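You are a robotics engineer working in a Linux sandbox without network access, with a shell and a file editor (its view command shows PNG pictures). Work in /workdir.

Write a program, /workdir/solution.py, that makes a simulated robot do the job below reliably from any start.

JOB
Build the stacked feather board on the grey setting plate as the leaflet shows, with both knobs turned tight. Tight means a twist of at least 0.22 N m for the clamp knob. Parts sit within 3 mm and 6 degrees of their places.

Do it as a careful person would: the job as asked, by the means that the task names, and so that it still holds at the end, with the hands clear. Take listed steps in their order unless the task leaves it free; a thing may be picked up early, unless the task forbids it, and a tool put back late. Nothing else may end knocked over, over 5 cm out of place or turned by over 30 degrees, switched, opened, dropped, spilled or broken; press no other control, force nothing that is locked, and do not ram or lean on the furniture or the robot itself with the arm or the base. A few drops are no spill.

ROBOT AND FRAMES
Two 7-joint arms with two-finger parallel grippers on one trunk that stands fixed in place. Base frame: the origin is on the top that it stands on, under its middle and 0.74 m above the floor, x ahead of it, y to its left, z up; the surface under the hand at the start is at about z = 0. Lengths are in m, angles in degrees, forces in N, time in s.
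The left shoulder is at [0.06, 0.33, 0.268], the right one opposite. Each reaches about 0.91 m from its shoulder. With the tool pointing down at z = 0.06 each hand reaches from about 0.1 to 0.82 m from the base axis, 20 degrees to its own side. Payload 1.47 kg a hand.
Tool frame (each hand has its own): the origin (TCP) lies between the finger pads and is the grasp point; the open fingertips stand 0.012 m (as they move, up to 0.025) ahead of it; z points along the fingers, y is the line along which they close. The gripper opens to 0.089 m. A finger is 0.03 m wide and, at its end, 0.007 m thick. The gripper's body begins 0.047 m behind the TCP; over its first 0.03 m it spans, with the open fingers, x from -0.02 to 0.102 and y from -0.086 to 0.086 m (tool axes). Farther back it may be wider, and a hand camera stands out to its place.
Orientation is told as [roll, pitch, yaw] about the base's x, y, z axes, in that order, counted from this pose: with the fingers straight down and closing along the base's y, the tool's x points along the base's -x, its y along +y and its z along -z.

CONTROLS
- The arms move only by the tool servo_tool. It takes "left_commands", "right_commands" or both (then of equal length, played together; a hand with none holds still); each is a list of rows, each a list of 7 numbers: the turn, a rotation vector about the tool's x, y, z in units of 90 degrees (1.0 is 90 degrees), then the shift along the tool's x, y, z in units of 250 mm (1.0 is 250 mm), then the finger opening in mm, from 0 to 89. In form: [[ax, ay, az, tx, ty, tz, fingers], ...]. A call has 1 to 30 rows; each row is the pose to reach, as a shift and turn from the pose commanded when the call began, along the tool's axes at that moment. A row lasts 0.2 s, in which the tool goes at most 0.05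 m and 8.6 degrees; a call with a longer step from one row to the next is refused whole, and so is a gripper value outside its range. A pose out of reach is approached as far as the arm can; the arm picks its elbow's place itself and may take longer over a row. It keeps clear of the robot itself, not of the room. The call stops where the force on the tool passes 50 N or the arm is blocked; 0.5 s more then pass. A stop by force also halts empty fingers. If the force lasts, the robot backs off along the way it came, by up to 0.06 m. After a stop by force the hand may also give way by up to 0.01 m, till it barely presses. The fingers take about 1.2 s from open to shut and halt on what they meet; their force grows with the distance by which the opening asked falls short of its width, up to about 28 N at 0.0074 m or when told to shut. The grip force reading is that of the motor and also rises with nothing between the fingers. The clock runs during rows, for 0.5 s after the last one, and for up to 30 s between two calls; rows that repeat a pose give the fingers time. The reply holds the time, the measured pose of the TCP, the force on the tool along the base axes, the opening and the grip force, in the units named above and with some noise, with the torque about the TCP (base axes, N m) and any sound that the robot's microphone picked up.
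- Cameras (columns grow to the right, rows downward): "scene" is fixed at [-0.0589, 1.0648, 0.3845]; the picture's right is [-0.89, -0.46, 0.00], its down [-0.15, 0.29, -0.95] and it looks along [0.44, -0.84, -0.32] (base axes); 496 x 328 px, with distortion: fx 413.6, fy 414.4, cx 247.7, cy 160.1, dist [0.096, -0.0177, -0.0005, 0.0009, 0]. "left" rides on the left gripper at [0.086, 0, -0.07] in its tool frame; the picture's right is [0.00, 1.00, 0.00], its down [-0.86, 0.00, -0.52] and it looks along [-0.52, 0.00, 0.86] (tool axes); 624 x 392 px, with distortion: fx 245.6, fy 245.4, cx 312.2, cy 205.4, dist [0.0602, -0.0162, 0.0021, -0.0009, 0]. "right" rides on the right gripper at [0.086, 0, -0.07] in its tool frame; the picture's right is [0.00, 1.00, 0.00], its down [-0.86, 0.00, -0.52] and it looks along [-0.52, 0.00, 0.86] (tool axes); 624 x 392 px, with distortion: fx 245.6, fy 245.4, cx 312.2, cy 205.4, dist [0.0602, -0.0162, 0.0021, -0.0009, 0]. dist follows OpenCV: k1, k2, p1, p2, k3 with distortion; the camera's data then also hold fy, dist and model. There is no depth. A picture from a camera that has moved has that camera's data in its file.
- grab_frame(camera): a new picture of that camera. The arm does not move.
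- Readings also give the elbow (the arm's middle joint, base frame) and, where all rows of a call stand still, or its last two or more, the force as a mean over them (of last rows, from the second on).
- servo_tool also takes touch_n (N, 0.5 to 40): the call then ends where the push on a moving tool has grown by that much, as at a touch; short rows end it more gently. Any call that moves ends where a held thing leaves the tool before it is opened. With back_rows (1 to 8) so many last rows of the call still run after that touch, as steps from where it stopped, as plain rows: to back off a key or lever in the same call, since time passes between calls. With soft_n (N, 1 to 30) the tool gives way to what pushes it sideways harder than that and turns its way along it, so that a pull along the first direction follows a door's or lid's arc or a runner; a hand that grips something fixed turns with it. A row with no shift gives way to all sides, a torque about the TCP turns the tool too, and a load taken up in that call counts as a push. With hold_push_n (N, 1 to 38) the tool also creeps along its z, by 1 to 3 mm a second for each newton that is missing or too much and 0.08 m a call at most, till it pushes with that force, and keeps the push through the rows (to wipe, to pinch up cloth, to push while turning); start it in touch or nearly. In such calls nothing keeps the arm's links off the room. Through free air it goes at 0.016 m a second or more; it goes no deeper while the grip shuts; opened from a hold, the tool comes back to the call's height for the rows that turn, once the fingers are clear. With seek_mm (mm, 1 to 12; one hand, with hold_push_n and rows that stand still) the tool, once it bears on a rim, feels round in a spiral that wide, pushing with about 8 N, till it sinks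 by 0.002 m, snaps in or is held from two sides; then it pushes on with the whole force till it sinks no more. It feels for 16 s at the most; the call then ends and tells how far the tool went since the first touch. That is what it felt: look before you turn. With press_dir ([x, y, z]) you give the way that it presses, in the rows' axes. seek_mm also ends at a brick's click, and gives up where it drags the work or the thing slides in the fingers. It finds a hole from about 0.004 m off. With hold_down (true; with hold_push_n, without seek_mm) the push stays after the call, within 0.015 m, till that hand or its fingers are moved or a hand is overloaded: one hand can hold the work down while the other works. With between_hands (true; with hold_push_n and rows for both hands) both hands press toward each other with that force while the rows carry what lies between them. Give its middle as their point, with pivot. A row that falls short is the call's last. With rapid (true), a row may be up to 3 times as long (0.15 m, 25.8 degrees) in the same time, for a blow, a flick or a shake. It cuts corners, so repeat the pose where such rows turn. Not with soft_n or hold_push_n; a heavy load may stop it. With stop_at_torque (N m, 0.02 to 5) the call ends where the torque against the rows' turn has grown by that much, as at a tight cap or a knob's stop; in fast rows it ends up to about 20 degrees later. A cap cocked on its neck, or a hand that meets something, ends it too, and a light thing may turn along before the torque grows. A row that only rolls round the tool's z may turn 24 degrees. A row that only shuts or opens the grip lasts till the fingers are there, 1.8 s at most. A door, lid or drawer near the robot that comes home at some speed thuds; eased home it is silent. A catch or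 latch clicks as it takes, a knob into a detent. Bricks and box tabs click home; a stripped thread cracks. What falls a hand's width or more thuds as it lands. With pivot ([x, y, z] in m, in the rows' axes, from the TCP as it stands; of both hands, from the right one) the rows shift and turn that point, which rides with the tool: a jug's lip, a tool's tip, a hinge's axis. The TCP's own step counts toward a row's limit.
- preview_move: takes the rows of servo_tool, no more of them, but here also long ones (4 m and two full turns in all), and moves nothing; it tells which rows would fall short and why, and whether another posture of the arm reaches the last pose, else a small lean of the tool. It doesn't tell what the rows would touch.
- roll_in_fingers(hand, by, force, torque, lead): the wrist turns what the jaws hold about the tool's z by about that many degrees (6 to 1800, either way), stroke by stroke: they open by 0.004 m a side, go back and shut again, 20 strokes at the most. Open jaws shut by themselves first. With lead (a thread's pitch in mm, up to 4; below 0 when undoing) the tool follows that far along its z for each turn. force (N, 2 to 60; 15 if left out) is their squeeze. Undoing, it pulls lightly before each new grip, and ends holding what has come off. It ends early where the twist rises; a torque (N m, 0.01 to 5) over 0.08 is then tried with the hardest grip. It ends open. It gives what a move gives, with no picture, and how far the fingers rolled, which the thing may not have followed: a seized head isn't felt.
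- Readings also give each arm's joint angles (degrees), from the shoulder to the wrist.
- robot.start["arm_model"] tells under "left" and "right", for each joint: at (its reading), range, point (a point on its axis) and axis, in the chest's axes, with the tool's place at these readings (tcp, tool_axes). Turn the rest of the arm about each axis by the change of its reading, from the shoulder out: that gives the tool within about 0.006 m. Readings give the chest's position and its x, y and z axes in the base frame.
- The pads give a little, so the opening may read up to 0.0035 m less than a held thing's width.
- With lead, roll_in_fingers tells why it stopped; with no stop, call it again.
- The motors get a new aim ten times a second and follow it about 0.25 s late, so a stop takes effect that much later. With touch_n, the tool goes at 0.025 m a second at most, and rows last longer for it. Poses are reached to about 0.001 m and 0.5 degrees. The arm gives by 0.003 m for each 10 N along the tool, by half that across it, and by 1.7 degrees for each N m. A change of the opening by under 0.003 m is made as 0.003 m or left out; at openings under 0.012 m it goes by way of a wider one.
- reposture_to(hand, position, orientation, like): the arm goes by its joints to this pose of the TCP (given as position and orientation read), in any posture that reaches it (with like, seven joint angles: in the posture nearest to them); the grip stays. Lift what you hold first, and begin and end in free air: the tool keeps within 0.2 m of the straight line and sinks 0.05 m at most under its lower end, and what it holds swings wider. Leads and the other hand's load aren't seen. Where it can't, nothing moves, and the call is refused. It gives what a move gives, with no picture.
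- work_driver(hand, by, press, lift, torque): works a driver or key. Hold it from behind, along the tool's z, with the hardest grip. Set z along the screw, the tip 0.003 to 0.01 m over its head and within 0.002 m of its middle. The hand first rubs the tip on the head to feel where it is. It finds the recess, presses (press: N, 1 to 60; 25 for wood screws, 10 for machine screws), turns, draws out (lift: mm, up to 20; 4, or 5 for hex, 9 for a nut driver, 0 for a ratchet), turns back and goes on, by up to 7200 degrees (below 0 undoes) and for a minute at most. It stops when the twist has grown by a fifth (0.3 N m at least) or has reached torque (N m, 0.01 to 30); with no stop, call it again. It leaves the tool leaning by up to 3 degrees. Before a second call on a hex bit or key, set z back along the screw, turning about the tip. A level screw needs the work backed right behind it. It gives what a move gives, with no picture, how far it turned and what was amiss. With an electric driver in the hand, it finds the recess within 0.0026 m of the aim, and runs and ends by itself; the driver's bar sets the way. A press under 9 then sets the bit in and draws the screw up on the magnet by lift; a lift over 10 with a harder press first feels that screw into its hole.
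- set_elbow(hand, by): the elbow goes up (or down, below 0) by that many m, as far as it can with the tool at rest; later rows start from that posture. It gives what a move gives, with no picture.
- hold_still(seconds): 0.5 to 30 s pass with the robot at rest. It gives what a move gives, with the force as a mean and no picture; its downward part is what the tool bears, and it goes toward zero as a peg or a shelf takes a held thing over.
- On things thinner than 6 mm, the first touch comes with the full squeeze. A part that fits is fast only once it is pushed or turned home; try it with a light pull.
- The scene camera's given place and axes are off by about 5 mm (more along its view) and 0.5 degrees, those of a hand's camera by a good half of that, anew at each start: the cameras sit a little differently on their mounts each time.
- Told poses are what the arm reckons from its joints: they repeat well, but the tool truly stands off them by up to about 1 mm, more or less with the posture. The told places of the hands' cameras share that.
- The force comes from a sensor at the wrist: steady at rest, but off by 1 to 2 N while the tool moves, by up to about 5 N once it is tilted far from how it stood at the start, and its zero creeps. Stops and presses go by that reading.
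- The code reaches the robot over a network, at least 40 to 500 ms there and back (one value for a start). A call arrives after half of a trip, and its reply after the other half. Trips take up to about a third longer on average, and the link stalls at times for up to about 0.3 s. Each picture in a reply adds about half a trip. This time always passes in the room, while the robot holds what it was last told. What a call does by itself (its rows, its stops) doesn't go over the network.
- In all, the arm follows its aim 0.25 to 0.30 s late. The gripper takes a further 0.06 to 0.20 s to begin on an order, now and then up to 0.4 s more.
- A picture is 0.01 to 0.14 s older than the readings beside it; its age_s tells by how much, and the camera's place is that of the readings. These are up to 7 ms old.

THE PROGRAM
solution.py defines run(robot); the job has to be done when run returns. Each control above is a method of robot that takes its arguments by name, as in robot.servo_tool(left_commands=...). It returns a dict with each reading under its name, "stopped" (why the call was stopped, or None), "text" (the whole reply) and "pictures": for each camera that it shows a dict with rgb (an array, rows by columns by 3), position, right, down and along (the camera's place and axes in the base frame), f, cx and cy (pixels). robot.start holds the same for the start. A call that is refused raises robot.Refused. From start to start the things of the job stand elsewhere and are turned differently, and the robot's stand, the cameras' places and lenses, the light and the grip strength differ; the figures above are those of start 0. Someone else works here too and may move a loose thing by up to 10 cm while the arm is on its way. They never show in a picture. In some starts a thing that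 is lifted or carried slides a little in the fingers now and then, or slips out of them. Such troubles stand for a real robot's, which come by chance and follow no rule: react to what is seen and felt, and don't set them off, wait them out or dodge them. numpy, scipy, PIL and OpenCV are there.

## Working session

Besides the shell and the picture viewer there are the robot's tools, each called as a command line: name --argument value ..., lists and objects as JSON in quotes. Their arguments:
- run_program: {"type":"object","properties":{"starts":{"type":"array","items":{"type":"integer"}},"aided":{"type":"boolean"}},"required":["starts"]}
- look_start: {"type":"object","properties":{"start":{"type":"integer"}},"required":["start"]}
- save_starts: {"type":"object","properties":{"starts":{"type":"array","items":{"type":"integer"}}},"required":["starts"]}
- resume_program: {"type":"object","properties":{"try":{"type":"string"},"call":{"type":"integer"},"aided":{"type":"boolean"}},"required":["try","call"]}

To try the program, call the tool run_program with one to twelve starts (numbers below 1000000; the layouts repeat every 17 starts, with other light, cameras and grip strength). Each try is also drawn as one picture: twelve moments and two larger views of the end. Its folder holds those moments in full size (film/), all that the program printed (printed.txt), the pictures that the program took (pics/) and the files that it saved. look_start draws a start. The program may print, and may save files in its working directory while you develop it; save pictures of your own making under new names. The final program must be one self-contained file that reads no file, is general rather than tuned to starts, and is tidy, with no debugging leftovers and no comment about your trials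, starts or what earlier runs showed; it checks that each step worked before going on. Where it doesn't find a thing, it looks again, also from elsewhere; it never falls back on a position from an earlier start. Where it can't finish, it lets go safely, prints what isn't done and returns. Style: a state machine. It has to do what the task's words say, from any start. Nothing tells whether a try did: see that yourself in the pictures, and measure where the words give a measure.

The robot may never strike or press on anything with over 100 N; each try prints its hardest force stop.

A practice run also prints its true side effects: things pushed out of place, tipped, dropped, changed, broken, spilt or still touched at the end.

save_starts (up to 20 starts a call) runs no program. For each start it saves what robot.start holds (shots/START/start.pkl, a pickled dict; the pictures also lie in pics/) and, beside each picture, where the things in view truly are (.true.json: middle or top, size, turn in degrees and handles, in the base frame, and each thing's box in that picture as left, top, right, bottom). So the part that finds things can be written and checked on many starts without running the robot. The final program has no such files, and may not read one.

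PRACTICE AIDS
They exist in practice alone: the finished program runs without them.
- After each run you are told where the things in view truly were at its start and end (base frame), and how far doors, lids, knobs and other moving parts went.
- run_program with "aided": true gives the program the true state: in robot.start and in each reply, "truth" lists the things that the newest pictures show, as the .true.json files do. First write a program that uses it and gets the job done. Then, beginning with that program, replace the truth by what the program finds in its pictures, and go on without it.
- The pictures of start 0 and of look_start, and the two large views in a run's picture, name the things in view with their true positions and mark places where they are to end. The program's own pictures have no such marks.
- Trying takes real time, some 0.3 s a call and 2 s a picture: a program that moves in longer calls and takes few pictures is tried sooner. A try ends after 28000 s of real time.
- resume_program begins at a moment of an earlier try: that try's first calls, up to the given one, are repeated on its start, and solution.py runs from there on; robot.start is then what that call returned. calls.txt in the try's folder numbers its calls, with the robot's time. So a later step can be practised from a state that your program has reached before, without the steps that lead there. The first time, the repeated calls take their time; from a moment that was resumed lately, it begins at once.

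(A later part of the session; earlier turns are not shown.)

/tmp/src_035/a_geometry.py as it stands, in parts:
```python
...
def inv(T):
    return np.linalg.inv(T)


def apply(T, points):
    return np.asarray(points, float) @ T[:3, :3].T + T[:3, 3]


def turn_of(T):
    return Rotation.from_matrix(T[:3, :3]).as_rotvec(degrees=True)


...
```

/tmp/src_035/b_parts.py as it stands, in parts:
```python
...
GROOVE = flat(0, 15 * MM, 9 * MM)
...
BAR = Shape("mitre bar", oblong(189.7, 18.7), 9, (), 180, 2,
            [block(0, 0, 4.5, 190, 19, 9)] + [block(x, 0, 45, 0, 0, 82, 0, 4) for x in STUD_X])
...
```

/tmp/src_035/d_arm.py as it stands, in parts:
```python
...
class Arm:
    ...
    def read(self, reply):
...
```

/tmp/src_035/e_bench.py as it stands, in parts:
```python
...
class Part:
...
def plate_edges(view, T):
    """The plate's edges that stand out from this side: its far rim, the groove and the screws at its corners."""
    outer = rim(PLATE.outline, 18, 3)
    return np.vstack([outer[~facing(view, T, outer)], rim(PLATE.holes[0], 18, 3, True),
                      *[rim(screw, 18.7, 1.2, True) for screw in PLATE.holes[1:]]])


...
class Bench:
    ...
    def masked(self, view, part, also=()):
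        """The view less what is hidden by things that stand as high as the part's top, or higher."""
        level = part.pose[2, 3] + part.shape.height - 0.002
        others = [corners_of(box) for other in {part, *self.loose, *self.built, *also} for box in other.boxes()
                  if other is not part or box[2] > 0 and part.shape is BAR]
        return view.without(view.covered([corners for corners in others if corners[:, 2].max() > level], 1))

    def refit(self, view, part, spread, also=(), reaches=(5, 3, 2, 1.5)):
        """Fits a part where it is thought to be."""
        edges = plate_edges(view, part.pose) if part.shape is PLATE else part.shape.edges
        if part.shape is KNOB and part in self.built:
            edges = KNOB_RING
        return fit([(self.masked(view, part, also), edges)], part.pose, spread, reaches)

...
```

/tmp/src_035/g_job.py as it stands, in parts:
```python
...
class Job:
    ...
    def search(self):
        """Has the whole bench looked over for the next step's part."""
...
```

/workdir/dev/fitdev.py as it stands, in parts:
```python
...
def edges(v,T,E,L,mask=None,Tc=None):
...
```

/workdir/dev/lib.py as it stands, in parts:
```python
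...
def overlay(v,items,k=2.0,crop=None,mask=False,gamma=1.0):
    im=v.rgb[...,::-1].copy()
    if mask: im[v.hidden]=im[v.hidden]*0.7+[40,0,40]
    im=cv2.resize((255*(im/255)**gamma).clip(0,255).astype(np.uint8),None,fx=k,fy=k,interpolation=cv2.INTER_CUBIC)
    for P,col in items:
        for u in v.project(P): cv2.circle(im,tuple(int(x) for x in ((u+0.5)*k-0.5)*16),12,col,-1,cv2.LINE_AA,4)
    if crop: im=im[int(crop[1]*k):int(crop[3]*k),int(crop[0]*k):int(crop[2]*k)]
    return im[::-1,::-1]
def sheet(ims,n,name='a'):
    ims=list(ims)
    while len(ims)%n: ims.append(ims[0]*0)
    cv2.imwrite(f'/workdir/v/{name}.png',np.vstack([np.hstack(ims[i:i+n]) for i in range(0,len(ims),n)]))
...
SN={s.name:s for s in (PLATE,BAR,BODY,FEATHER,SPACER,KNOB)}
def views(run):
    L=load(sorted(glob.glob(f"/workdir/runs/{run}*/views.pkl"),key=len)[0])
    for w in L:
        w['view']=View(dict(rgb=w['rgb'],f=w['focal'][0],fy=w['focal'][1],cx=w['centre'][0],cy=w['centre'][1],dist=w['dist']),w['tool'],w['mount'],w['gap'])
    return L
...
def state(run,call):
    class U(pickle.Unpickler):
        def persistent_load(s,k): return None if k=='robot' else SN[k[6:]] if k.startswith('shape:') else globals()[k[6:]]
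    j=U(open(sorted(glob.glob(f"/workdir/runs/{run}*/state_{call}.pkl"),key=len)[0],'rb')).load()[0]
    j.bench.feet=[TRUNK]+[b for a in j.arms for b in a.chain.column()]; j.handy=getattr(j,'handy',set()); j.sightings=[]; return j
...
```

```bash
cd /workdir; sed 's/  */ /g' runs/036_start49/log.txt | sed -n 8,110p | cut -c1-130 | grep -v -e "^ close" -e "^ gap" -e choose
```

```text
 base [-0.29 0.27 0.11] -0.0 0.41 0.66 held [-0.18 0.1 ] 0.23 1.00
 enter (0, 0) [ 0.24 0.28 -4.8 ] [-0.1 0. 0.1] False
 level False [ 0.2 -0.2 -0.3]
 check mitre bar [-0.11 -0.24] 0.1 0.94 1.00
 (0, 0) body [457. 437.] left [-17. -12. 0. 140. 0. 52. 58.] gap 41 lean 0 0 
DROP body (0, 0) 0.77 [0.02 0.04 0.17]
carry: test drop
[recover call 82 t 168]
 fallen [0.81, 0.58, 0.59]
 fallen [0.69, 0.69, 0.69, 0.48, 0.48]
 lies [440.54 264.97 20.76] [ 0.01 0.17 -0.99] [([0.435, 0.264, 0.021], 12)]
 None fallen body [440. 264.] left [ 9. -5. 0. 132. 0. 52. -81.] gap 36 lean 0 10 
 set down [ 0.2 -0.25 16.93] True gap 22.1
 (0, 0) body [240. 501.] left [-51. -42. -0. 162. -0. 60. -16.] gap 41 lean 0 0 
 base [-0. 1.14 -0.06] 0.0 0.20 0.58 held [0.89 0.09] 0.54 0.68
 enter (0, 0) [0.95 0.13 0.23] [0.2 0.2 0. ] True
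 base [-0. 1.07 -0.19] 0.1 0.21 0.60 held [-0.04 0.02] 0.54 0.69
 enter (0.9, 0) [ 0.53 -0.15 0.42] [-0.4 0.1 0.1] True
 base [-0. 0.6 -0.21] 0.0 0.20 0.59 held [-0.03 -0.01] 0.54 0.69
 enter (-0.9, 0) [ 0.28 0.32 -4.01] [-0.5 0.5 0.3] False
 check body [-1.33 -0.11] -0.1 0.87 0.91
 (0, -56.0) feather [ 248. -178.] right [ 45. -45. 0. 164. -0. 61. 100.] gap 36 lean 0 0 
 base [ 0.17 0.25 -0.08] 0.2 0.51 0.85 held [1.64 0.41] 0.84 0.70
 enter (0, 0) [ 0.26 -0.77 -6.51] [-0.3 -0.3 0.2] False
 lowered [ 0.06 -0.48 3.8 ] [-0.5 -0.5 1.7] True
 base [ 0.03 -1.78 0.25] -0.4 0.50 0.86 held [ 0.07 -0.08] 0.84 0.74
 enter (0, 0) [0.27 0.02 3.95] [ 0. -0.7 1.4] True
 base [-0.14 -2.18 0.76] -0.4 0.51 0.86 held [0.27 0.04] 0.83 0.71
 enter (0.7, 0) [-0.26 -0.03 3.73] [0.2 0. 0.7] True
 base [ 0.33 -2.12 0.2 ] -0.3 0.50 0.88 held [-0.2 0.11] 0.84 0.66
 enter (-0.7, 0) [0.14 0.39 4.1 ] [-0.1 -0.5 0.5] True
 base [ 0.69 -1.26 -0.2 ] -0.3 0.51 0.84 held [-0.18 0.01] 0.84 0.66
 enter (0, 0.7) [-0.29 -0.38 -6.32] [0.2 0.3 0.7] False
 lowered [ 0.57 -0.49 3.9 ] [-0.3 0. 1.6] True
 base [ 0.36 -1.79 0.76] -1.0 0.50 0.37 held [ 0.35 -0.13] 0.83 0.75
 enter (0, -0.7) [-0. 0.63 4.02] [ 0.2 -0.2 0.8] True
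line_up: the feather does not go in
[recover call 222 t 435]
 set down [0.1 0.19 4.44] True gap 7.9
 (0, -56.0) feather [ 461. -149.] right [ 25. -6. -0. 134. -0. 52. 19.] gap 36 lean 0 0 
 base [ 0.39 -1.5 1.1 ] -1.0 0.52 0.40 held [0.73 0.17] 0.81 0.86
 enter (0, 0) [0.38 0.83 0.21] [-0.2 0.4 0.6] True
 base [ 0.38 -2.14 0.37] -1.0 0.51 0.40 held [-0.27 0.02] 0.81 0.73
 enter (0, 0) [0.25 0.45 0.01] [0. 0.2 0.6] True
 base [ 0.54 -1.65 1.02] -1.1 0.51 0.39 held [ 0.25 -0.01] 0.81 0.84
 enter (0.7, 0) [-0.08 0.61 0.01] [-0.3 0. 0.9] True
 base [ 0.52 -1.92 0.86] -1.0 0.51 0.39 held [-0.04 0.03] 0.81 0.84
 enter (-0.7, 0) [-0.01 0.68 0.15] [0. 0. 0.8] True
 base [ 0.96 -2.54 -0.31] -1.0 0.51 0.39 held [-0.5 0.02] 0.81 0.75
 enter (0, 0.7) [ 0.04 -0.13 0.04] [0.1 0.2 1. ] True
 base [ 0.76 -1.38 0.68] -1.0 0.52 0.39 held [ 0.41 -0.06] 0.81 0.80
 enter (0, -0.7) [ 0.27 0.5 -0.06] [-0.2 0.1 0.6] True
line_up: the feather does not go in
[recover call 281 t 540]
 set down [0.12 0.54 0.14] False gap 7.9
 (0, -56.0) feather [277. 56.] right [ 60. -6. -0. 133. -0. 52. -17.] gap 27 lean 0 0 
 base [ 0.28 -1.83 0.9 ] -1.0 0.51 0.39 held [0.39 0.14] 0.81 0.80
 enter (0, 0) [ 0.05 0.2 -0.09] [-0.3 0. 0.5] True
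 base [ 0.21 -1.71 1.59] -1.0 0.52 0.40 held [0.32 0.01] 0.81 0.88
 enter (0, 0) [0.05 0.33 0.04] [0.1 0.1 0.1] True
 base [ 0.59 -1.53 0.67] -1.0 0.51 0.37 held [-0.39 0.04] 0.81 0.76
 enter (0.7, 0) [-0.17 0.85 -0.36] [0.1 0.4 1.1] True
 base [ 0.81 -1.73 0.68] -1.0 0.51 0.41 held [0.01 0.01] 0.81 0.76
 enter (-0.7, 0) [ 0.57 0.25 -0.11] [0.1 0. 1.1] True
 base [ 0.71 -1.38 0.77] -1.0 0.52 0.39 held [-0. -0.05] 0.81 0.80
 enter (0, 0.7) [ 0.48 -0.25 -0.01] [-0.1 0.2 0.8] True
 base [ 0.28 -1.15 0.67] -1.0 0.51 0.39 held [-0.02 0.04] 0.81 0.76
 enter (0, -0.7) [ 0.36 0.61 -0.21] [-0.3 0. 1.4] True
line_up: the feather does not go in
[recover call 338 t 642]
 set down [0.05 0.17 0.14] False gap 7.9
 (0, -56.0) feather [ 398. -225.] right [ 13. -20. 0. 147. -0. 53. -70.] gap 36 lean 0 0 
 base [ 0.53 -1.5 0.64] -1.0 0.51 0.39 held [0.78 0.16] 0.81 0.82
 enter (0, 0) [0.07 0.05 0.14] [0.1 0. 0.8] True
 base [ 0.54 -1.69 0.96] -1.0 0.50 0.39 held [ 0.13 -0. ] 0.81 0.86
 enter (0, 0) [-0.03 0.32 0.14] [-0.4 0.2 0.9] True
 base [ 0.45 -1.47 0.76] -1.0 0.51 0.41 held [-0.08 0. ] 0.81 0.82
 enter (0.7, 0) [-0.01 0.44 0.14] [0.2 0.3 1. ] True
 base [ 0.98 -1.43 0.76] -1.0 0.51 0.40 held [-0.01 -0.03] 0.81 0.86
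 enter (-0.7, 0) [0.28 0.24 0.14] [-0.2 0.2 0.8] True
 base [ 0.54 -1.7 -0.32] -1.0 0.51 0.39 held [-0.44 0.06] 0.83 0.71
 enter (0, 0.7) [0.24 0.31 0.29] [0.1 0.4 0.9] True
```

```bash
cd /workdir; cat > dev/x26.py <<'E'
import re,glob,collections,numpy as np
R=collections.defaultdict(list)
num=lambda s:[float(x) for x in re.findall(r'-?\d+\.?\d*',s)]
for f in sorted(glob.glob('/workdir/runs/03[3-9]_*/log.txt')+glob.glob('/workdir/runs/04*/log.txt')):
    if '036_start49' in f: txt=open(f).read().split('[recover call 222')[0]
    else: txt=open(f).read()
    for blk in txt.split('[choose')[1:]:
        m=re.search(r'\(\d, [-\d.]+\)\s+(mitre bar|body|feather|spacer|knob)',blk); h=re.findall(r'held \[(.*?)\] (\S+) (\S+)',blk)
        if not m or not h: continue
        E=[(num(a)[2],t=='True') for a,t in re.findall(r'enter \(.*?\) \[(.*?)\] \[.*?\] (\w+)',blk)]
        R[m[1]].append((num(h[0][0]),float(h[0][2]),[z for z,t in E if t],[num(x)[2] for x in re.findall(r'lowered \[(.*?)\]',blk)],f.split('/')[-2],re.findall(r'\n(\w+: [^(\n]*)',blk),re.findall(r'set down \[(.*?)\]',blk)))
for k,v in R.items():
    x=np.array([r[0][0] for r in v]); y=np.array([r[0][1] for r in v]); print('==',k,len(v),'x pct',np.percentile(x,[1,5,25,50,75,95,99]).round(2),'y',np.percentile(y,[1,50,99]).round(2),'touch first',np.mean([bool(r[2]) for r in v]).round(2))
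    for r in sorted(v,key=lambda r:r[0][0]):
        if abs(r[0][0])>1.25 or len(r[2])>2 or r[3] or r[5] or max(r[2]+[0])>1.2: print('  ',r[0],r[1],'T',r[2],'L',r[3],r[4],[s[:40] for s in r[5]],[num(s)[2] for s in r[6]])
E
python dev/x26.py | cut -c1-190
```

```text
== mitre bar 48 x pct [-1.29 -0.65 -0.14  0.12  0.36  0.81  0.97] y [-0.77  0.12  0.67] touch first 0.06
   [-1.54, -0.43] 0.7 T [-3.91, -3.41, -0.15, -4.05, -1.0, -0.15] L [] 036_start40 ['line_up: the mitre bar does not go in'] [3.4]
   [0.29, -0.0] 0.95 T [] L [] 036_start47 ['check: the mitre bar is not in its seat'] []
== body 89 x pct [-1.43 -0.6  -0.14  0.15  0.39  0.94  1.05] y [-1.19  0.26  1.17] touch first 0.04
   [-1.9, 0.13] 0.6 T [] L [] 033_start18 [] []
   [-1.37, 0.3] 0.5 T [] L [] 033_start18 [] []
   [-0.14, 0.67] 0.68 T [] L [14.1] 034_start3 ['line_up: the body has slid in the finger'] [1.41]
   [-0.07, 0.03] 0.28 T [] L [11.3, 2.9, 2.9, 60.0, 59.6] 034_start3 ['line_up: the body does not go in'] [1.91]
   [0.17, -0.26] 0.32 T [] L [] 035_start28 ['line_up: the body has slid in the finger'] [0.31]
   [0.38, 0.37] 0.37 T [-0.04, -0.03] L [15.2] 034_start3 ['line_up: the body has slid in the finger'] [0.61]
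   [0.42, 0.67] 0.68 T [-1.03] L [14.1, 12.2, 12.4, 11.9] 034_start3 ['line_up: the body does not go in'] [0.41]
   [0.91, 0.5] 0.58 T [] L [15.7] 034_start3 ['line_up: the body has slid in the finger'] [2.61]
   [1.26, -0.09] 0.56 T [] L [] 035_start2 [] []
== feather 414 x pct [-0.62 -0.35  0.03  0.37  0.69  1.33  1.95] y [-0.67  0.29  0.88] touch first 0.1
   [-0.35, 0.11] 0.9 T [] L [-0.5] 035_start13 [] []
   [-0.17, -0.04] 0.76 T [-1.13, -1.37, -0.83] L [] 034_start4 [] []
   [-0.13, -0.09] 0.69 T [-2.16, -1.77, -2.2] L [] 035_start29 [] []
   [-0.06, -0.18] 0.67 T [] L [3.81] 033_start13 [] []
   [0.11, -0.2] 0.75 T [-1.25, -0.91, -0.91] L [] 034_start4 [] []
   [0.19, -0.1] 0.65 T [-2.17] L [5.44] 033_start13 ['check: the feather is not in its seat'] []
   [0.23, -0.07] 0.75 T [-0.11, -0.11, -0.17] L [] 034_start4 [] []
   [0.24, 0.39] 0.86 T [-1.55, -1.85, -1.25] L [] 036_start38 [] []
   [0.51, 0.44] 0.9 T [] L [0.9] 034_start3 [] []
   [0.66, 0.73] 0.86 T [] L [5.2, 6.2] 036_start44 [] []
   [0.73, 0.61] 0.75 T [2.8, 1.14, 2.74, 2.89] L [2.6, 2.4] 036_start43 ['line_up: the feather does not go in'] [2.64]
   [0.94, 0.58] 0.83 T [2.55, 2.54, 1.02, 2.73, 2.44, 2.86] L [] 033_start8 ['line_up: the feather does not go in'] [6.54]
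   [1.1, 0.34] 0.9 T [1.86, 1.7] L [1.4] 035_start34 [] []
   [1.32, -0.06] 0.72 T [] L [] 033_start6 [] []
   [1.34, 0.27] 0.76 T [-1.81] L [] 034_start7 [] []
   [1.38, 0.34] 0.88 T [-0.21] L [1.3] 034_start3 [] []
   [1.4, 0.51] 0.9 T [] L [5.0] 033_start18 [] []
   [1.4, 0.52] 0.94 T [] L [] 034_start15 [] []
   [1.41, 0.94] 0.81 T [-3.99, -4.15, -3.49, -2.79] L [] 034_start10 [] []
   [1.46, 0.74] 0.75 T [2.92, 2.92, 3.42, 1.47] L [2.9, 3.0] 034_start10 ['line_up: the feather does not go in'] [3.04]
   [1.47, 0.83] 0.64 T [2.67, 2.67, 1.47, 2.59, 2.66, 2.66] L [] 036_start43 ['line_up: the feather does not go in'] [3.14]
   [1.48, 0.0] 0.87 T [] L [] 035_start2 [] []
   [1.51, 0.1] 0.68 T [0.95, 0.49, 1.01, 1.72, 1.9, 1.96] L [] 034_start12 ['line_up: the feather does not go in'] [2.66]
   [1.55, 0.56] 0.88 T [-3.67] L [8.3] 033_start18 ['lower: the feather stops short of its se'] [0.14]
   [1.56, 0.27] 0.73 T [] L [] 036_start40 [] []
   [1.58, 0.95] 0.7 T [2.96, 2.86, 1.32, 3.12, 3.01, 2.81] L [] 036_start43 ['line_up: the feather does not go in'] [3.34]
   [1.6, -0.05] 0.91 T [] L [] 035_start2 [] []
   [1.62, 0.19] 0.88 T [] L [] 033_start18 [] []
   [1.64, 0.41] 0.7 T [3.95, 3.73, 4.1, 4.02] L [3.8, 3.9] 036_start49 ['line_up: the feather does not go in'] []
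   [1.65, 0.57] 0.85 T [0.75, 2.35, 1.96, 2.18] L [1.9, 2.3] 035_start8 ['line_up: the feather does not go in'] [2.64]
   [2.0, -0.02] 0.63 T [] L [] 034_start12 ['line_up: the feather has slid in the fin'] [3.26]
   [2.02, 0.83] 0.72 T [] L [] 034_start10 ['line_up: the feather has slid in the fin'] [2.84]
   [2.1, 0.23] 0.7 T [] L [] 035_start2 ['line_up: the feather has slid in the fin'] [3.24]
   [2.13, 0.85] 0.7 T [] L [] 034_start10 ['line_up: the feather has slid in the fin'] [13.74]
   [2.79, 0.7] 0.73 T [] L [] 033_start21 ['line_up: the feather has slid in the fin'] [7.54]
== spacer 104 x pct [-1.32 -1.03 -0.62 -0.3   0.05  1.03  1.85] y [-0.83  0.18  0.71] touch first 0.03
   [-1.58, 0.25] 0.95 T [] L [31.8, 31.9, 31.6] 034_start3 ['line_up: the spacer does not go in'] [0.13]
   [-1.32, 0.19] 0.48 T [] L [] 033_start6 [] []
   [-1.32, 0.27] 0.89 T [] L [31.8, 31.5, 31.5] 034_start3 ['line_up: the spacer does not go in'] [0.73]
   [-1.03, 0.27] 0.79 T [] L [30.8, 30.7, 30.7] 034_start3 ['line_up: the spacer does not go in'] [0.63]
   [-1.02, 0.39] 0.76 T [] L [30.9, 31.0, 30.7] 034_start3 ['line_up: the spacer does not go in'] [0.43]
   [-0.96, 0.29] 0.93 T [] L [4.4, 4.1] 034_start3 ['check: the spacer is not in its seat'] []
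   [-0.94, 0.15] 0.44 T [] L [17.9, 17.8, 17.8] 034_start0 ['line_up: the spacer does not go in'] [-0.17]
   [-0.87, 0.71] 0.96 T [] L [30.9, 30.9, 30.9] 034_start3 ['line_up: the spacer does not go in'] [0.33]
   [-0.73, 0.29] 0.87 T [] L [31.9, 31.8, 31.9] 034_start3 ['line_up: the spacer does not go in'] [-0.07]
   [-0.58, 0.31] 0.85 T [] L [31.0, 31.0, 30.9] 034_start3 ['line_up: the spacer does not go in'] [0.23]
   [-0.49, 0.2] 0.89 T [] L [31.1, 31.1, 31.0] 034_start3 ['line_up: the spacer does not go in'] [0.23]
   [-0.48, 0.21] 0.82 T [] L [31.2, 31.1, 30.9] 034_start3 ['line_up: the spacer does not go in'] [-0.37]
   [-0.44, 0.12] 0.46 T [] L [17.7, 17.8, 17.5] 034_start0 ['line_up: the spacer does not go in'] [-0.07]
   [-0.37, -0.03] 0.47 T [] L [17.2, 17.5, 17.3] 034_start0 ['line_up: the spacer does not go in'] [0.23]
   [-0.3, 0.09] 0.88 T [] L [17.5, 17.6, 17.4] 034_start0 ['line_up: the spacer does not go in'] [-0.17]
   [-0.15, 0.3] 0.86 T [] L [30.9, 31.1, 30.8] 034_start3 ['line_up: the spacer does not go in'] [0.43]
   [-0.09, 0.33] 0.9 T [] L [30.8, 30.9, 30.9] 034_start3 ['line_up: the spacer does not go in'] [0.33]
   [-0.08, 0.22] 0.86 T [] L [31.0, 30.8, 30.8] 034_start3 ['line_up: the spacer does not go in'] [0.63]
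   [-0.01, 0.2] 0.88 T [] L [31.6, 31.5, 31.5] 034_start3 ['line_up: the spacer does not go in'] [0.63]
   [0.09, 0.09] 0.92 T [-2.5] L [17.2, 17.5, 17.6] 034_start0 ['right_elbow: [0.1728, -0.085, 0.3938]', 'line_up: the spacer does not go in'] [-0.07]
   [0.25, 0.09] 0.97 T [] L [17.3, 17.3, 17.3] 034_start0 ['line_up: the spacer does not go in'] [0.23]
   [0.3, 0.71] 0.93 T [] L [31.1, 31.0, 31.1] 034_start3 ['line_up: the spacer does not go in'] [-0.17]
   [1.72, -0.84] 0.63 T [] L [] 035_start13 [] []
   [1.85, 0.32] 0.52 T [] L [] 036_start38 [] []
   [2.54, 0.09] 0.72 T [] L [] 033_start13 ['line_up: the spacer has slid in the fing'] [0.53]
== knob 57 x pct [-2.43 -2.35 -1.69 -1.31 -0.84 -0.39 -0.32] y [-0.4   0.13  0.65] touch first 0.07
   [-2.49, -0.1] 1.0 T [] L [] 034_start1 ['check: the knob is not in its seat'] []
   [-2.39, -0.28] 1.0 T [] L [] 035_start32 [] []
   [-2.35, -0.47] 1.0 T [-2.39, -2.39] L [] 035_start32 [] []
   [-2.35, 0.64] 0.66 T [] L [] 035_start8 [] []
   [-2.32, 0.38] 1.0 T [] L [] 035_start35 [] []
   [-2.27, 0.4] 0.57 T [] L [] 033_start18 [] []
   [-2.11, -0.17] 0.57 T [] L [] 035_start33 [] []
   [-1.98, 0.31] 1.0 T [] L [] 033_start6 [] []
   [-1.92, 0.29] 1.0 T [] L [] 036_start46 [] []
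   [-1.89, 0.38] 1.0 T [] L [] 033_start6 [] []
   [-1.86, 0.58] 0.68 T [] L [] 036_start44 [] []
   [-1.82, 0.49] 0.71 T [] L [] 033_start18 [] []
   [-1.72, -0.07] 0.57 T [] L [] 035_start37 [] []
   [-1.69, 0.57] 1.0 T [] L [] 033_start9 [] []
   [-1.69, -0.13] 1.0 T [] L [] 035_start34 [] []
   [-1.66, 0.13] 0.74 T [] L [] 033_start22 [] []
   [-1.64, -0.07] 1.0 T [] L [] 033_start17 [] []
   [-1.61, 0.1] 1.0 T [] L [] 036_start46 [] []
   [-1.58, 0.31] 1.0 T [] L [] 035_start29 [] []
   [-1.52, -0.21] 0.66 T [] L [] 035_start37 [] []
   [-1.5, 0.06] 1.0 T [] L [] 035_start8 [] []
   [-1.47, 0.16] 1.0 T [] L [] 035_start31 [] []
   [-1.47, 0.34] 0.95 T [] L [] 036_start41 [] []
   [-1.44, 0.03] 0.65 T [] L [] 034_start14 [] []
   [-1.37, -0.07] 0.88 T [] L [] 033_start24 [] []
   [-1.37, 0.55] 0.51 T [] L [] 033_start3 [] []
   [-1.32, 0.13] 0.85 T [] L [] 033_start24 [] []
   [-1.31, 0.36] 0.71 T [] L [] 034_start10 ['check: the knob is not in its seat'] []
   [-1.31, -0.29] 0.65 T [] L [] 035_start13 [] []
   [-1.29, 0.38] 0.66 T [] L [] 033_start9 [] []
   [-1.28, -0.08] 0.65 T [] L [] 035_start2 [] []
   [-1.14, 0.21] 0.68 T [] L [] 034_start10 ['check: the knob is not in its seat'] []
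   [-0.48, 0.3] 1.0 T [-2.1, -2.0, -1.9] L [] 035_start35 [] []
```

```bash
cd /workdir/dev; cat > x27.py <<'E'
from lib import *
w=[w for w in views('036_start47') if w['tag']=='check'][0]; v=w['view']; j=state('036_start47',62); B=j.bench
B.built=[Part(BAR,w['held'])]; B.loose=[Part(SN[n],T) for n,T in w['loose']]
r=[x for x in views('036_start47') if x['tag']=='recover'][0]; u=r['view']
print('tool change',(inv(u.tool)@v.tool)[:3,3]*1000,turn_of(inv(u.tool)@v.tool))
ims=[]
for sp,re in (((1.5,1.5,1.5,0,0,0.4),(5,3,2,1.5)),((1.5,1.5,1.5,0,0,0.4),(3,2,1.5)),((1,1,0.5,0,0,0.3),(5,3,2,1.5))):
    f=B.refit(u,B.plate,sp,reaches=re); print((inv(B.plate.pose)@f.pose)[:3,3]*1000,f[1:])
    ims.append(overlay(B.masked(u,B.plate),[(apply(f.pose,plate_edges(u,f.pose)[:,:3]),(0,0,255))],2.2,(190,40,440,290),mask=True))
f=B.refit(u,Part(BAR,j.plate@GROOVE),(2,2,0,0,0,2)); print('bar',(inv(j.plate@GROOVE)@f.pose)[:3,3]*1000,f[1:])
sheet(ims[:2],2)
E
python x27.py
```

```text
tool change [-1.127 -0.911 -0.925] [ 0.024  0.018 -0.016]
[-1.318 -0.638 -0.379] (np.float64(0.4820627802690583), np.float64(0.8232558139534883))
[-1.325 -0.635 -0.374] (np.float64(0.4820627802690583), np.float64(0.8232558139534883))
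[-1.162 -0.606 -0.272] (np.float64(0.4820627802690583), np.float64(0.7906976744186046))
bar [0. 0. 0.] (np.float64(0.0), np.float64(0.0))
```

View /workdir/v/a.png

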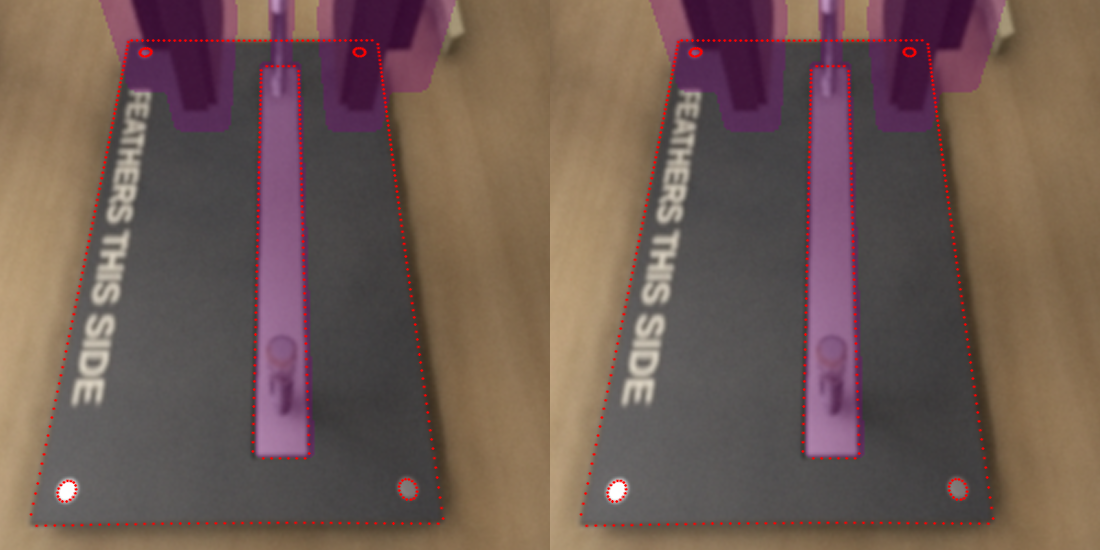

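```bash
cd /workdir/dev; cat >> x27.py <<'E'
p=Part(BAR,j.plate@GROOVE); B.built=[p]; ims=[]
for vv in (u,v):
    f=B.refit(vv,p,(2,2,0,0,0,2)); print('bar',(inv(j.plate@GROOVE)@f.pose)[:3,3]*1000,f[1:])
    m=B.masked(vv,p)
    for crop in ((290,65,340,115),(290,240,340,290)): ims.append(overlay(m,[(apply(f.pose,BAR.edges[:,:3]),(0,0,255)),(apply(p.pose,BAR.edges[:,:3]),(0,255,0))],6,crop,mask=True))
sheet(ims,4)
E
python x27.py | tail -2
```

```text
bar [-1.418 -0.458  0.   ] (np.float64(0.9291338582677166), np.float64(1.0))
bar [-2.757  0.272  0.   ] (np.float64(0.9330708661417323), np.float64(1.0))
```

View /workdir/v/a.png

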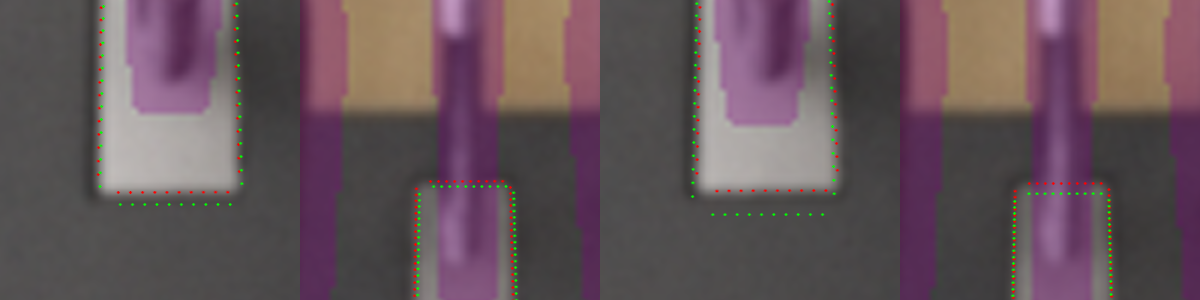

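```bash
cd /workdir/dev; cat >> x27.py <<'E'
v.tool=u.tool; ims=[]
for re in ((5,3,2,1.5),(3,3,2,1.5)):
    f=B.refit(v,B.plate,(1.5,1.5,1.5,0,0,0.4),reaches=re); print((inv(B.plate.pose)@f.pose)[:3,3]*1000,f[1:])
    ims.append(overlay(B.masked(v,B.plate),[(apply(f.pose,plate_edges(u,f.pose)[:,:3]),(0,0,255))],2.6,(190,40,440,290),mask=True))
sheet(ims,2)
E
python x27.py | tail -2
```

```text
[ 1.067 -0.971 -0.886] (np.float64(0.484304932735426), np.float64(0.7268518518518519))
[-1.181 -0.939 -0.747] (np.float64(0.484304932735426), np.float64(0.7777777777777778))
```

View /workdir/v/a.png

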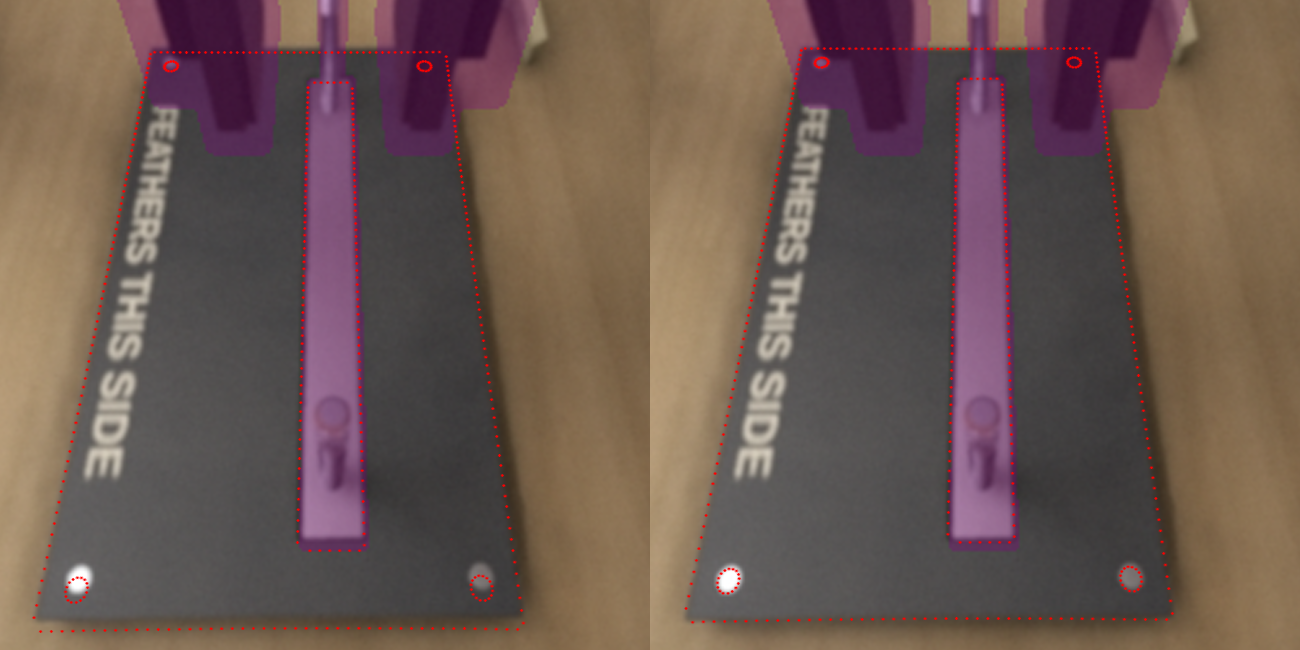

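```bash
cd /workdir; wc -l src/*; cat src/a_geometry.py src/b_parts.py
```

```text
   109 src/a_geometry.py
    70 src/b_parts.py
   364 src/c_vision.py
   241 src/d_arm.py
   198 src/e_bench.py
   212 src/f_plan.py
   771 src/g_job.py
  1965 total
import collections
import contextlib
import copy
import functools
import itertools

import cv2
import numpy as np
from scipy import ndimage
from scipy.spatial.transform import Rotation

MM = 0.001
UP = np.array([0.0, 0.0, 1.0])
DOWN = np.diag([-1.0, 1.0, -1.0, 1.0])


# ------------------------------------------------------------------ frames (4 x 4 matrices)

def pose(position=(0, 0, 0), turn=(0, 0, 0)):
    """The frame at a position, turned by a rotation vector in degrees."""
    T = np.eye(4)
    T[:3, :3] = cv2.Rodrigues(np.radians(np.array(turn, float)))[0]
    T[:3, 3] = position
    return T


def flat(x, y, z=0.0, yaw=0.0):
    return pose((x, y, z), (0, 0, yaw))


def raised(T, height):
    return flat(0, 0, height) @ T


def swing(direction, to):
    """The shortest turn that takes one direction to another."""
    axis = np.cross(direction, to) + (1e-9, 0, 0)
    return pose(turn=axis / norm(axis) * np.degrees(np.arctan2(norm(axis), np.dot(direction, to))))


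def inv(T):
    return np.linalg.inv(T)


def apply(T, points):
    return np.asarray(points, float) @ T[:3, :3].T + T[:3, 3]


def turn_of(T):
    return Rotation.from_matrix(T[:3, :3]).as_rotvec(degrees=True)


def yaw_of(T):
    return np.degrees(np.arctan2(T[1, 0], T[0, 0]))


def tilt_of(T):
    return np.degrees(np.arccos(min(1.0, abs(T[2, 2]))))


def wrap(angle, period=360.0):
    return (angle + period / 2) % period - period / 2


def norm(v):
    return np.linalg.norm(v, axis=-1)


def apart(A, B):
    """The level distance between two frames."""
    return norm(A[:2, 3] - B[:2, 3])


# ------------------------------------------------------------------ outlines (in mm)

def oblong(width, depth, radius=0.0, x=0.0, y=0.0):
    """The corners of a rectangle with rounded corners, counterclockwise."""
    points = []
    for k, (sx, sy) in enumerate(((1, 1), (-1, 1), (-1, -1), (1, -1))):
        for a in np.radians(90 * k + np.linspace(0, 90, 6 if radius else 1)):
            points.append((x + sx * (width / 2 - radius) + radius * np.cos(a),
                           y + sy * (depth / 2 - radius) + radius * np.sin(a)))
    return np.array(points)


def circle(radius, x=0.0, y=0.0):
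    a = np.radians(np.arange(0, 360, 7.5))
    return np.column_stack([x + radius * np.cos(a), y + radius * np.sin(a)])


def lift(outline, z):
    """An outline in mm as points in m at the height z (mm)."""
    return np.column_stack([outline, np.full(len(outline), z)]) * MM


def rim(outline, z, step, hole=False):
    """Samples along the edge of a level face: rows of position and direction out of the face."""
    a, b = outline, np.roll(outline, -1, axis=0)
    length = norm(b - a)
    end = np.cumsum(length)
    at = np.arange(step / 2, end[-1], step)
    i = np.searchsorted(end, at)
    along = (b - a)[i] / length[i, None]
    points = b[i] - along * (end[i] - at)[:, None]
    outward = np.column_stack([along[:, 1], -along[:, 0], np.zeros(len(i))]) * (-1 if hole else 1)
    directions = (b - a) / np.maximum(length, 1e-9)[:, None]
    corners = a[(directions * np.roll(directions, 1, axis=0)).sum(1) < 0.7]
    clear = np.all(norm(points[:, None] - corners[None]) > 1.2, axis=1)
    return np.hstack([lift(points, z), outward])[clear]


# ------------------------------------------------------------------ the parts
# A part's frame lies in its underside. Seen from the feathers' side, x runs to the right and y away.

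class Shape:
    """A part as its top face: outline and holes in mm, with the bulk that the hands must avoid."""

    def __init__(self, name, outline, height, holes=(), period=360, grain=1.5, bulk=(), yaws=None):
        self.name, self.outline, self.holes = name, np.array(outline, float), list(holes)
        self.height, self.period, self.grain = height * MM, period, grain * MM
        self.edges = np.vstack([rim(self.outline, height, grain * 0.8)]
                               + [rim(hole, height, grain * 0.8, True) for hole in holes])
        self.radius = norm(self.outline).max() * MM
        self.bulk = list(bulk)
        self.yaws = yaws or range(0, max(period, 1), 4 if self.radius > 0.05 else 8)


def block(x, y, z, width, depth, height, yaw=0.0, rounding=0.0):
    """A box given in mm by its middle and size: its frame, half sizes and the rounding around it."""
    return flat(x * MM, y * MM, z * MM, yaw), np.array([width, depth, height]) * MM / 2, rounding * MM


STUD_X = (-78.0, 78.0)
STUD_TOP = 89 * MM
POCKET_X = (-56.0, -24.0, 8.0, 40.0, 72.0)
GROOVE = flat(0, 15 * MM, 9 * MM)

PLATE = Shape("plate", oblong(229.6, 139.6), 18,
              [oblong(191.2, 20.3, 0, 0, 15)] + [circle(3.1, x, y) for x in (-105, 105) for y in (-59, 59)], 360, 4,
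              [block(0, 0, 9, 230, 140, 18)], range(-178, 0, 4))
LEAFLET = Shape("leaflet", oblong(420, 60, 0, 0, 30), 0, (), 360, 5,
                [(pose((0, 0.078, 0.133), (60, 0, 0)), np.array([0.21, 0.155, 0.0]), 0.008),
                 block(0, 135, 45, 420, 115, 90, 0, 8)], range(-120, -58, 2))
BAR = Shape("mitre bar", oblong(189.7, 18.7), 9, (), 180, 2,
            [block(0, 0, 4.5, 190, 19, 9)] + [block(x, 0, 45, 0, 0, 82, 0, 4) for x in STUD_X])
BODY = Shape("body", np.vstack([oblong(190, 97, 10, 0, -0.5)[:12], oblong(190, 97, 3, 0, -0.5)[12:18],
                                [(x + dx, y) for x in POCKET_X
                                 for dx, y in ((-5.1, -49), (-8.8, -35.6), (8.8, -35.6), (5.1, -49))],
                                oblong(190, 97, 3, 0, -0.5)[18:]]), 19,
             [oblong(104, 42, 8, 0, 5)] + [oblong(9, 21, 4.49, x) for x in STUD_X], 360, 2.5,
             [block(0, 37, 9.5, 190, 22, 19), block(0, -32.5, 9.5, 190, 33, 19),
              block(-73.5, -0.5, 9.5, 43, 97, 19), block(73.5, -0.5, 9.5, 43, 97, 19)])
FEATHER = Shape("feather", [(8, 13), (-8, 13), (-4.5, 0), (-4.5, -2), (-24.1, -36), (-15.1, -36),
                            (4.5, -2), (4.5, 0)], 16, (), 360, 1.2,
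                [block(0, 6, 8, 14, 14, 16), block(-9.8, -19, 8, 8, 42, 16, -30)])
SPACER = Shape("spacer", circle(14), 28, [circle(4.35)], 0, 1.2, [block(0, 0, 14, 0, 0, 0, 0, 17)])
_LOBES = np.radians(np.arange(0, 360, 4))
KNOB = Shape("knob", (19.5 + 2.4 * np.cos(5 * _LOBES))[:, None]
             * np.column_stack([np.cos(_LOBES), np.sin(_LOBES)]), 25, [circle(6.2)], 72, 1.2,
             [block(0, 0, 14, 16, 16, 0, 0, 13)])
KNOB_RING = rim(KNOB.holes[0], 25, 0.6)
NEEDED = {BAR: 1, BODY: 2, FEATHER: 10, SPACER: 2, KNOB: 2}


# ------------------------------------------------------------------ the hand

def tip_reach(opening):
    """How far the fingertips stand ahead of the TCP at an opening in mm."""
    return np.sqrt(0.055 ** 2 - (opening * MM / 2 - 0.009) ** 2) - 0.030


def finger_boxes(opening):
    """Corners of boxes around the fingers and their links in the tool's frame."""
    half, tip = opening * MM / 2, tip_reach(opening)
    return [np.array(list(itertools.product((-0.0165, 0.0165), (side * (half + inner), side * (half + outer)),
                                            (tip - low, tip - high))))
            for side in (1, -1)
            for inner, outer, low, high in ((-0.001, 0.008, -0.001, 0.04), (0.0, 0.015, 0.011, 0.04),
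                                            (-0.002, 0.024, 0.036, 0.06), (0.0, 0.05, 0.055, 0.085))]
```

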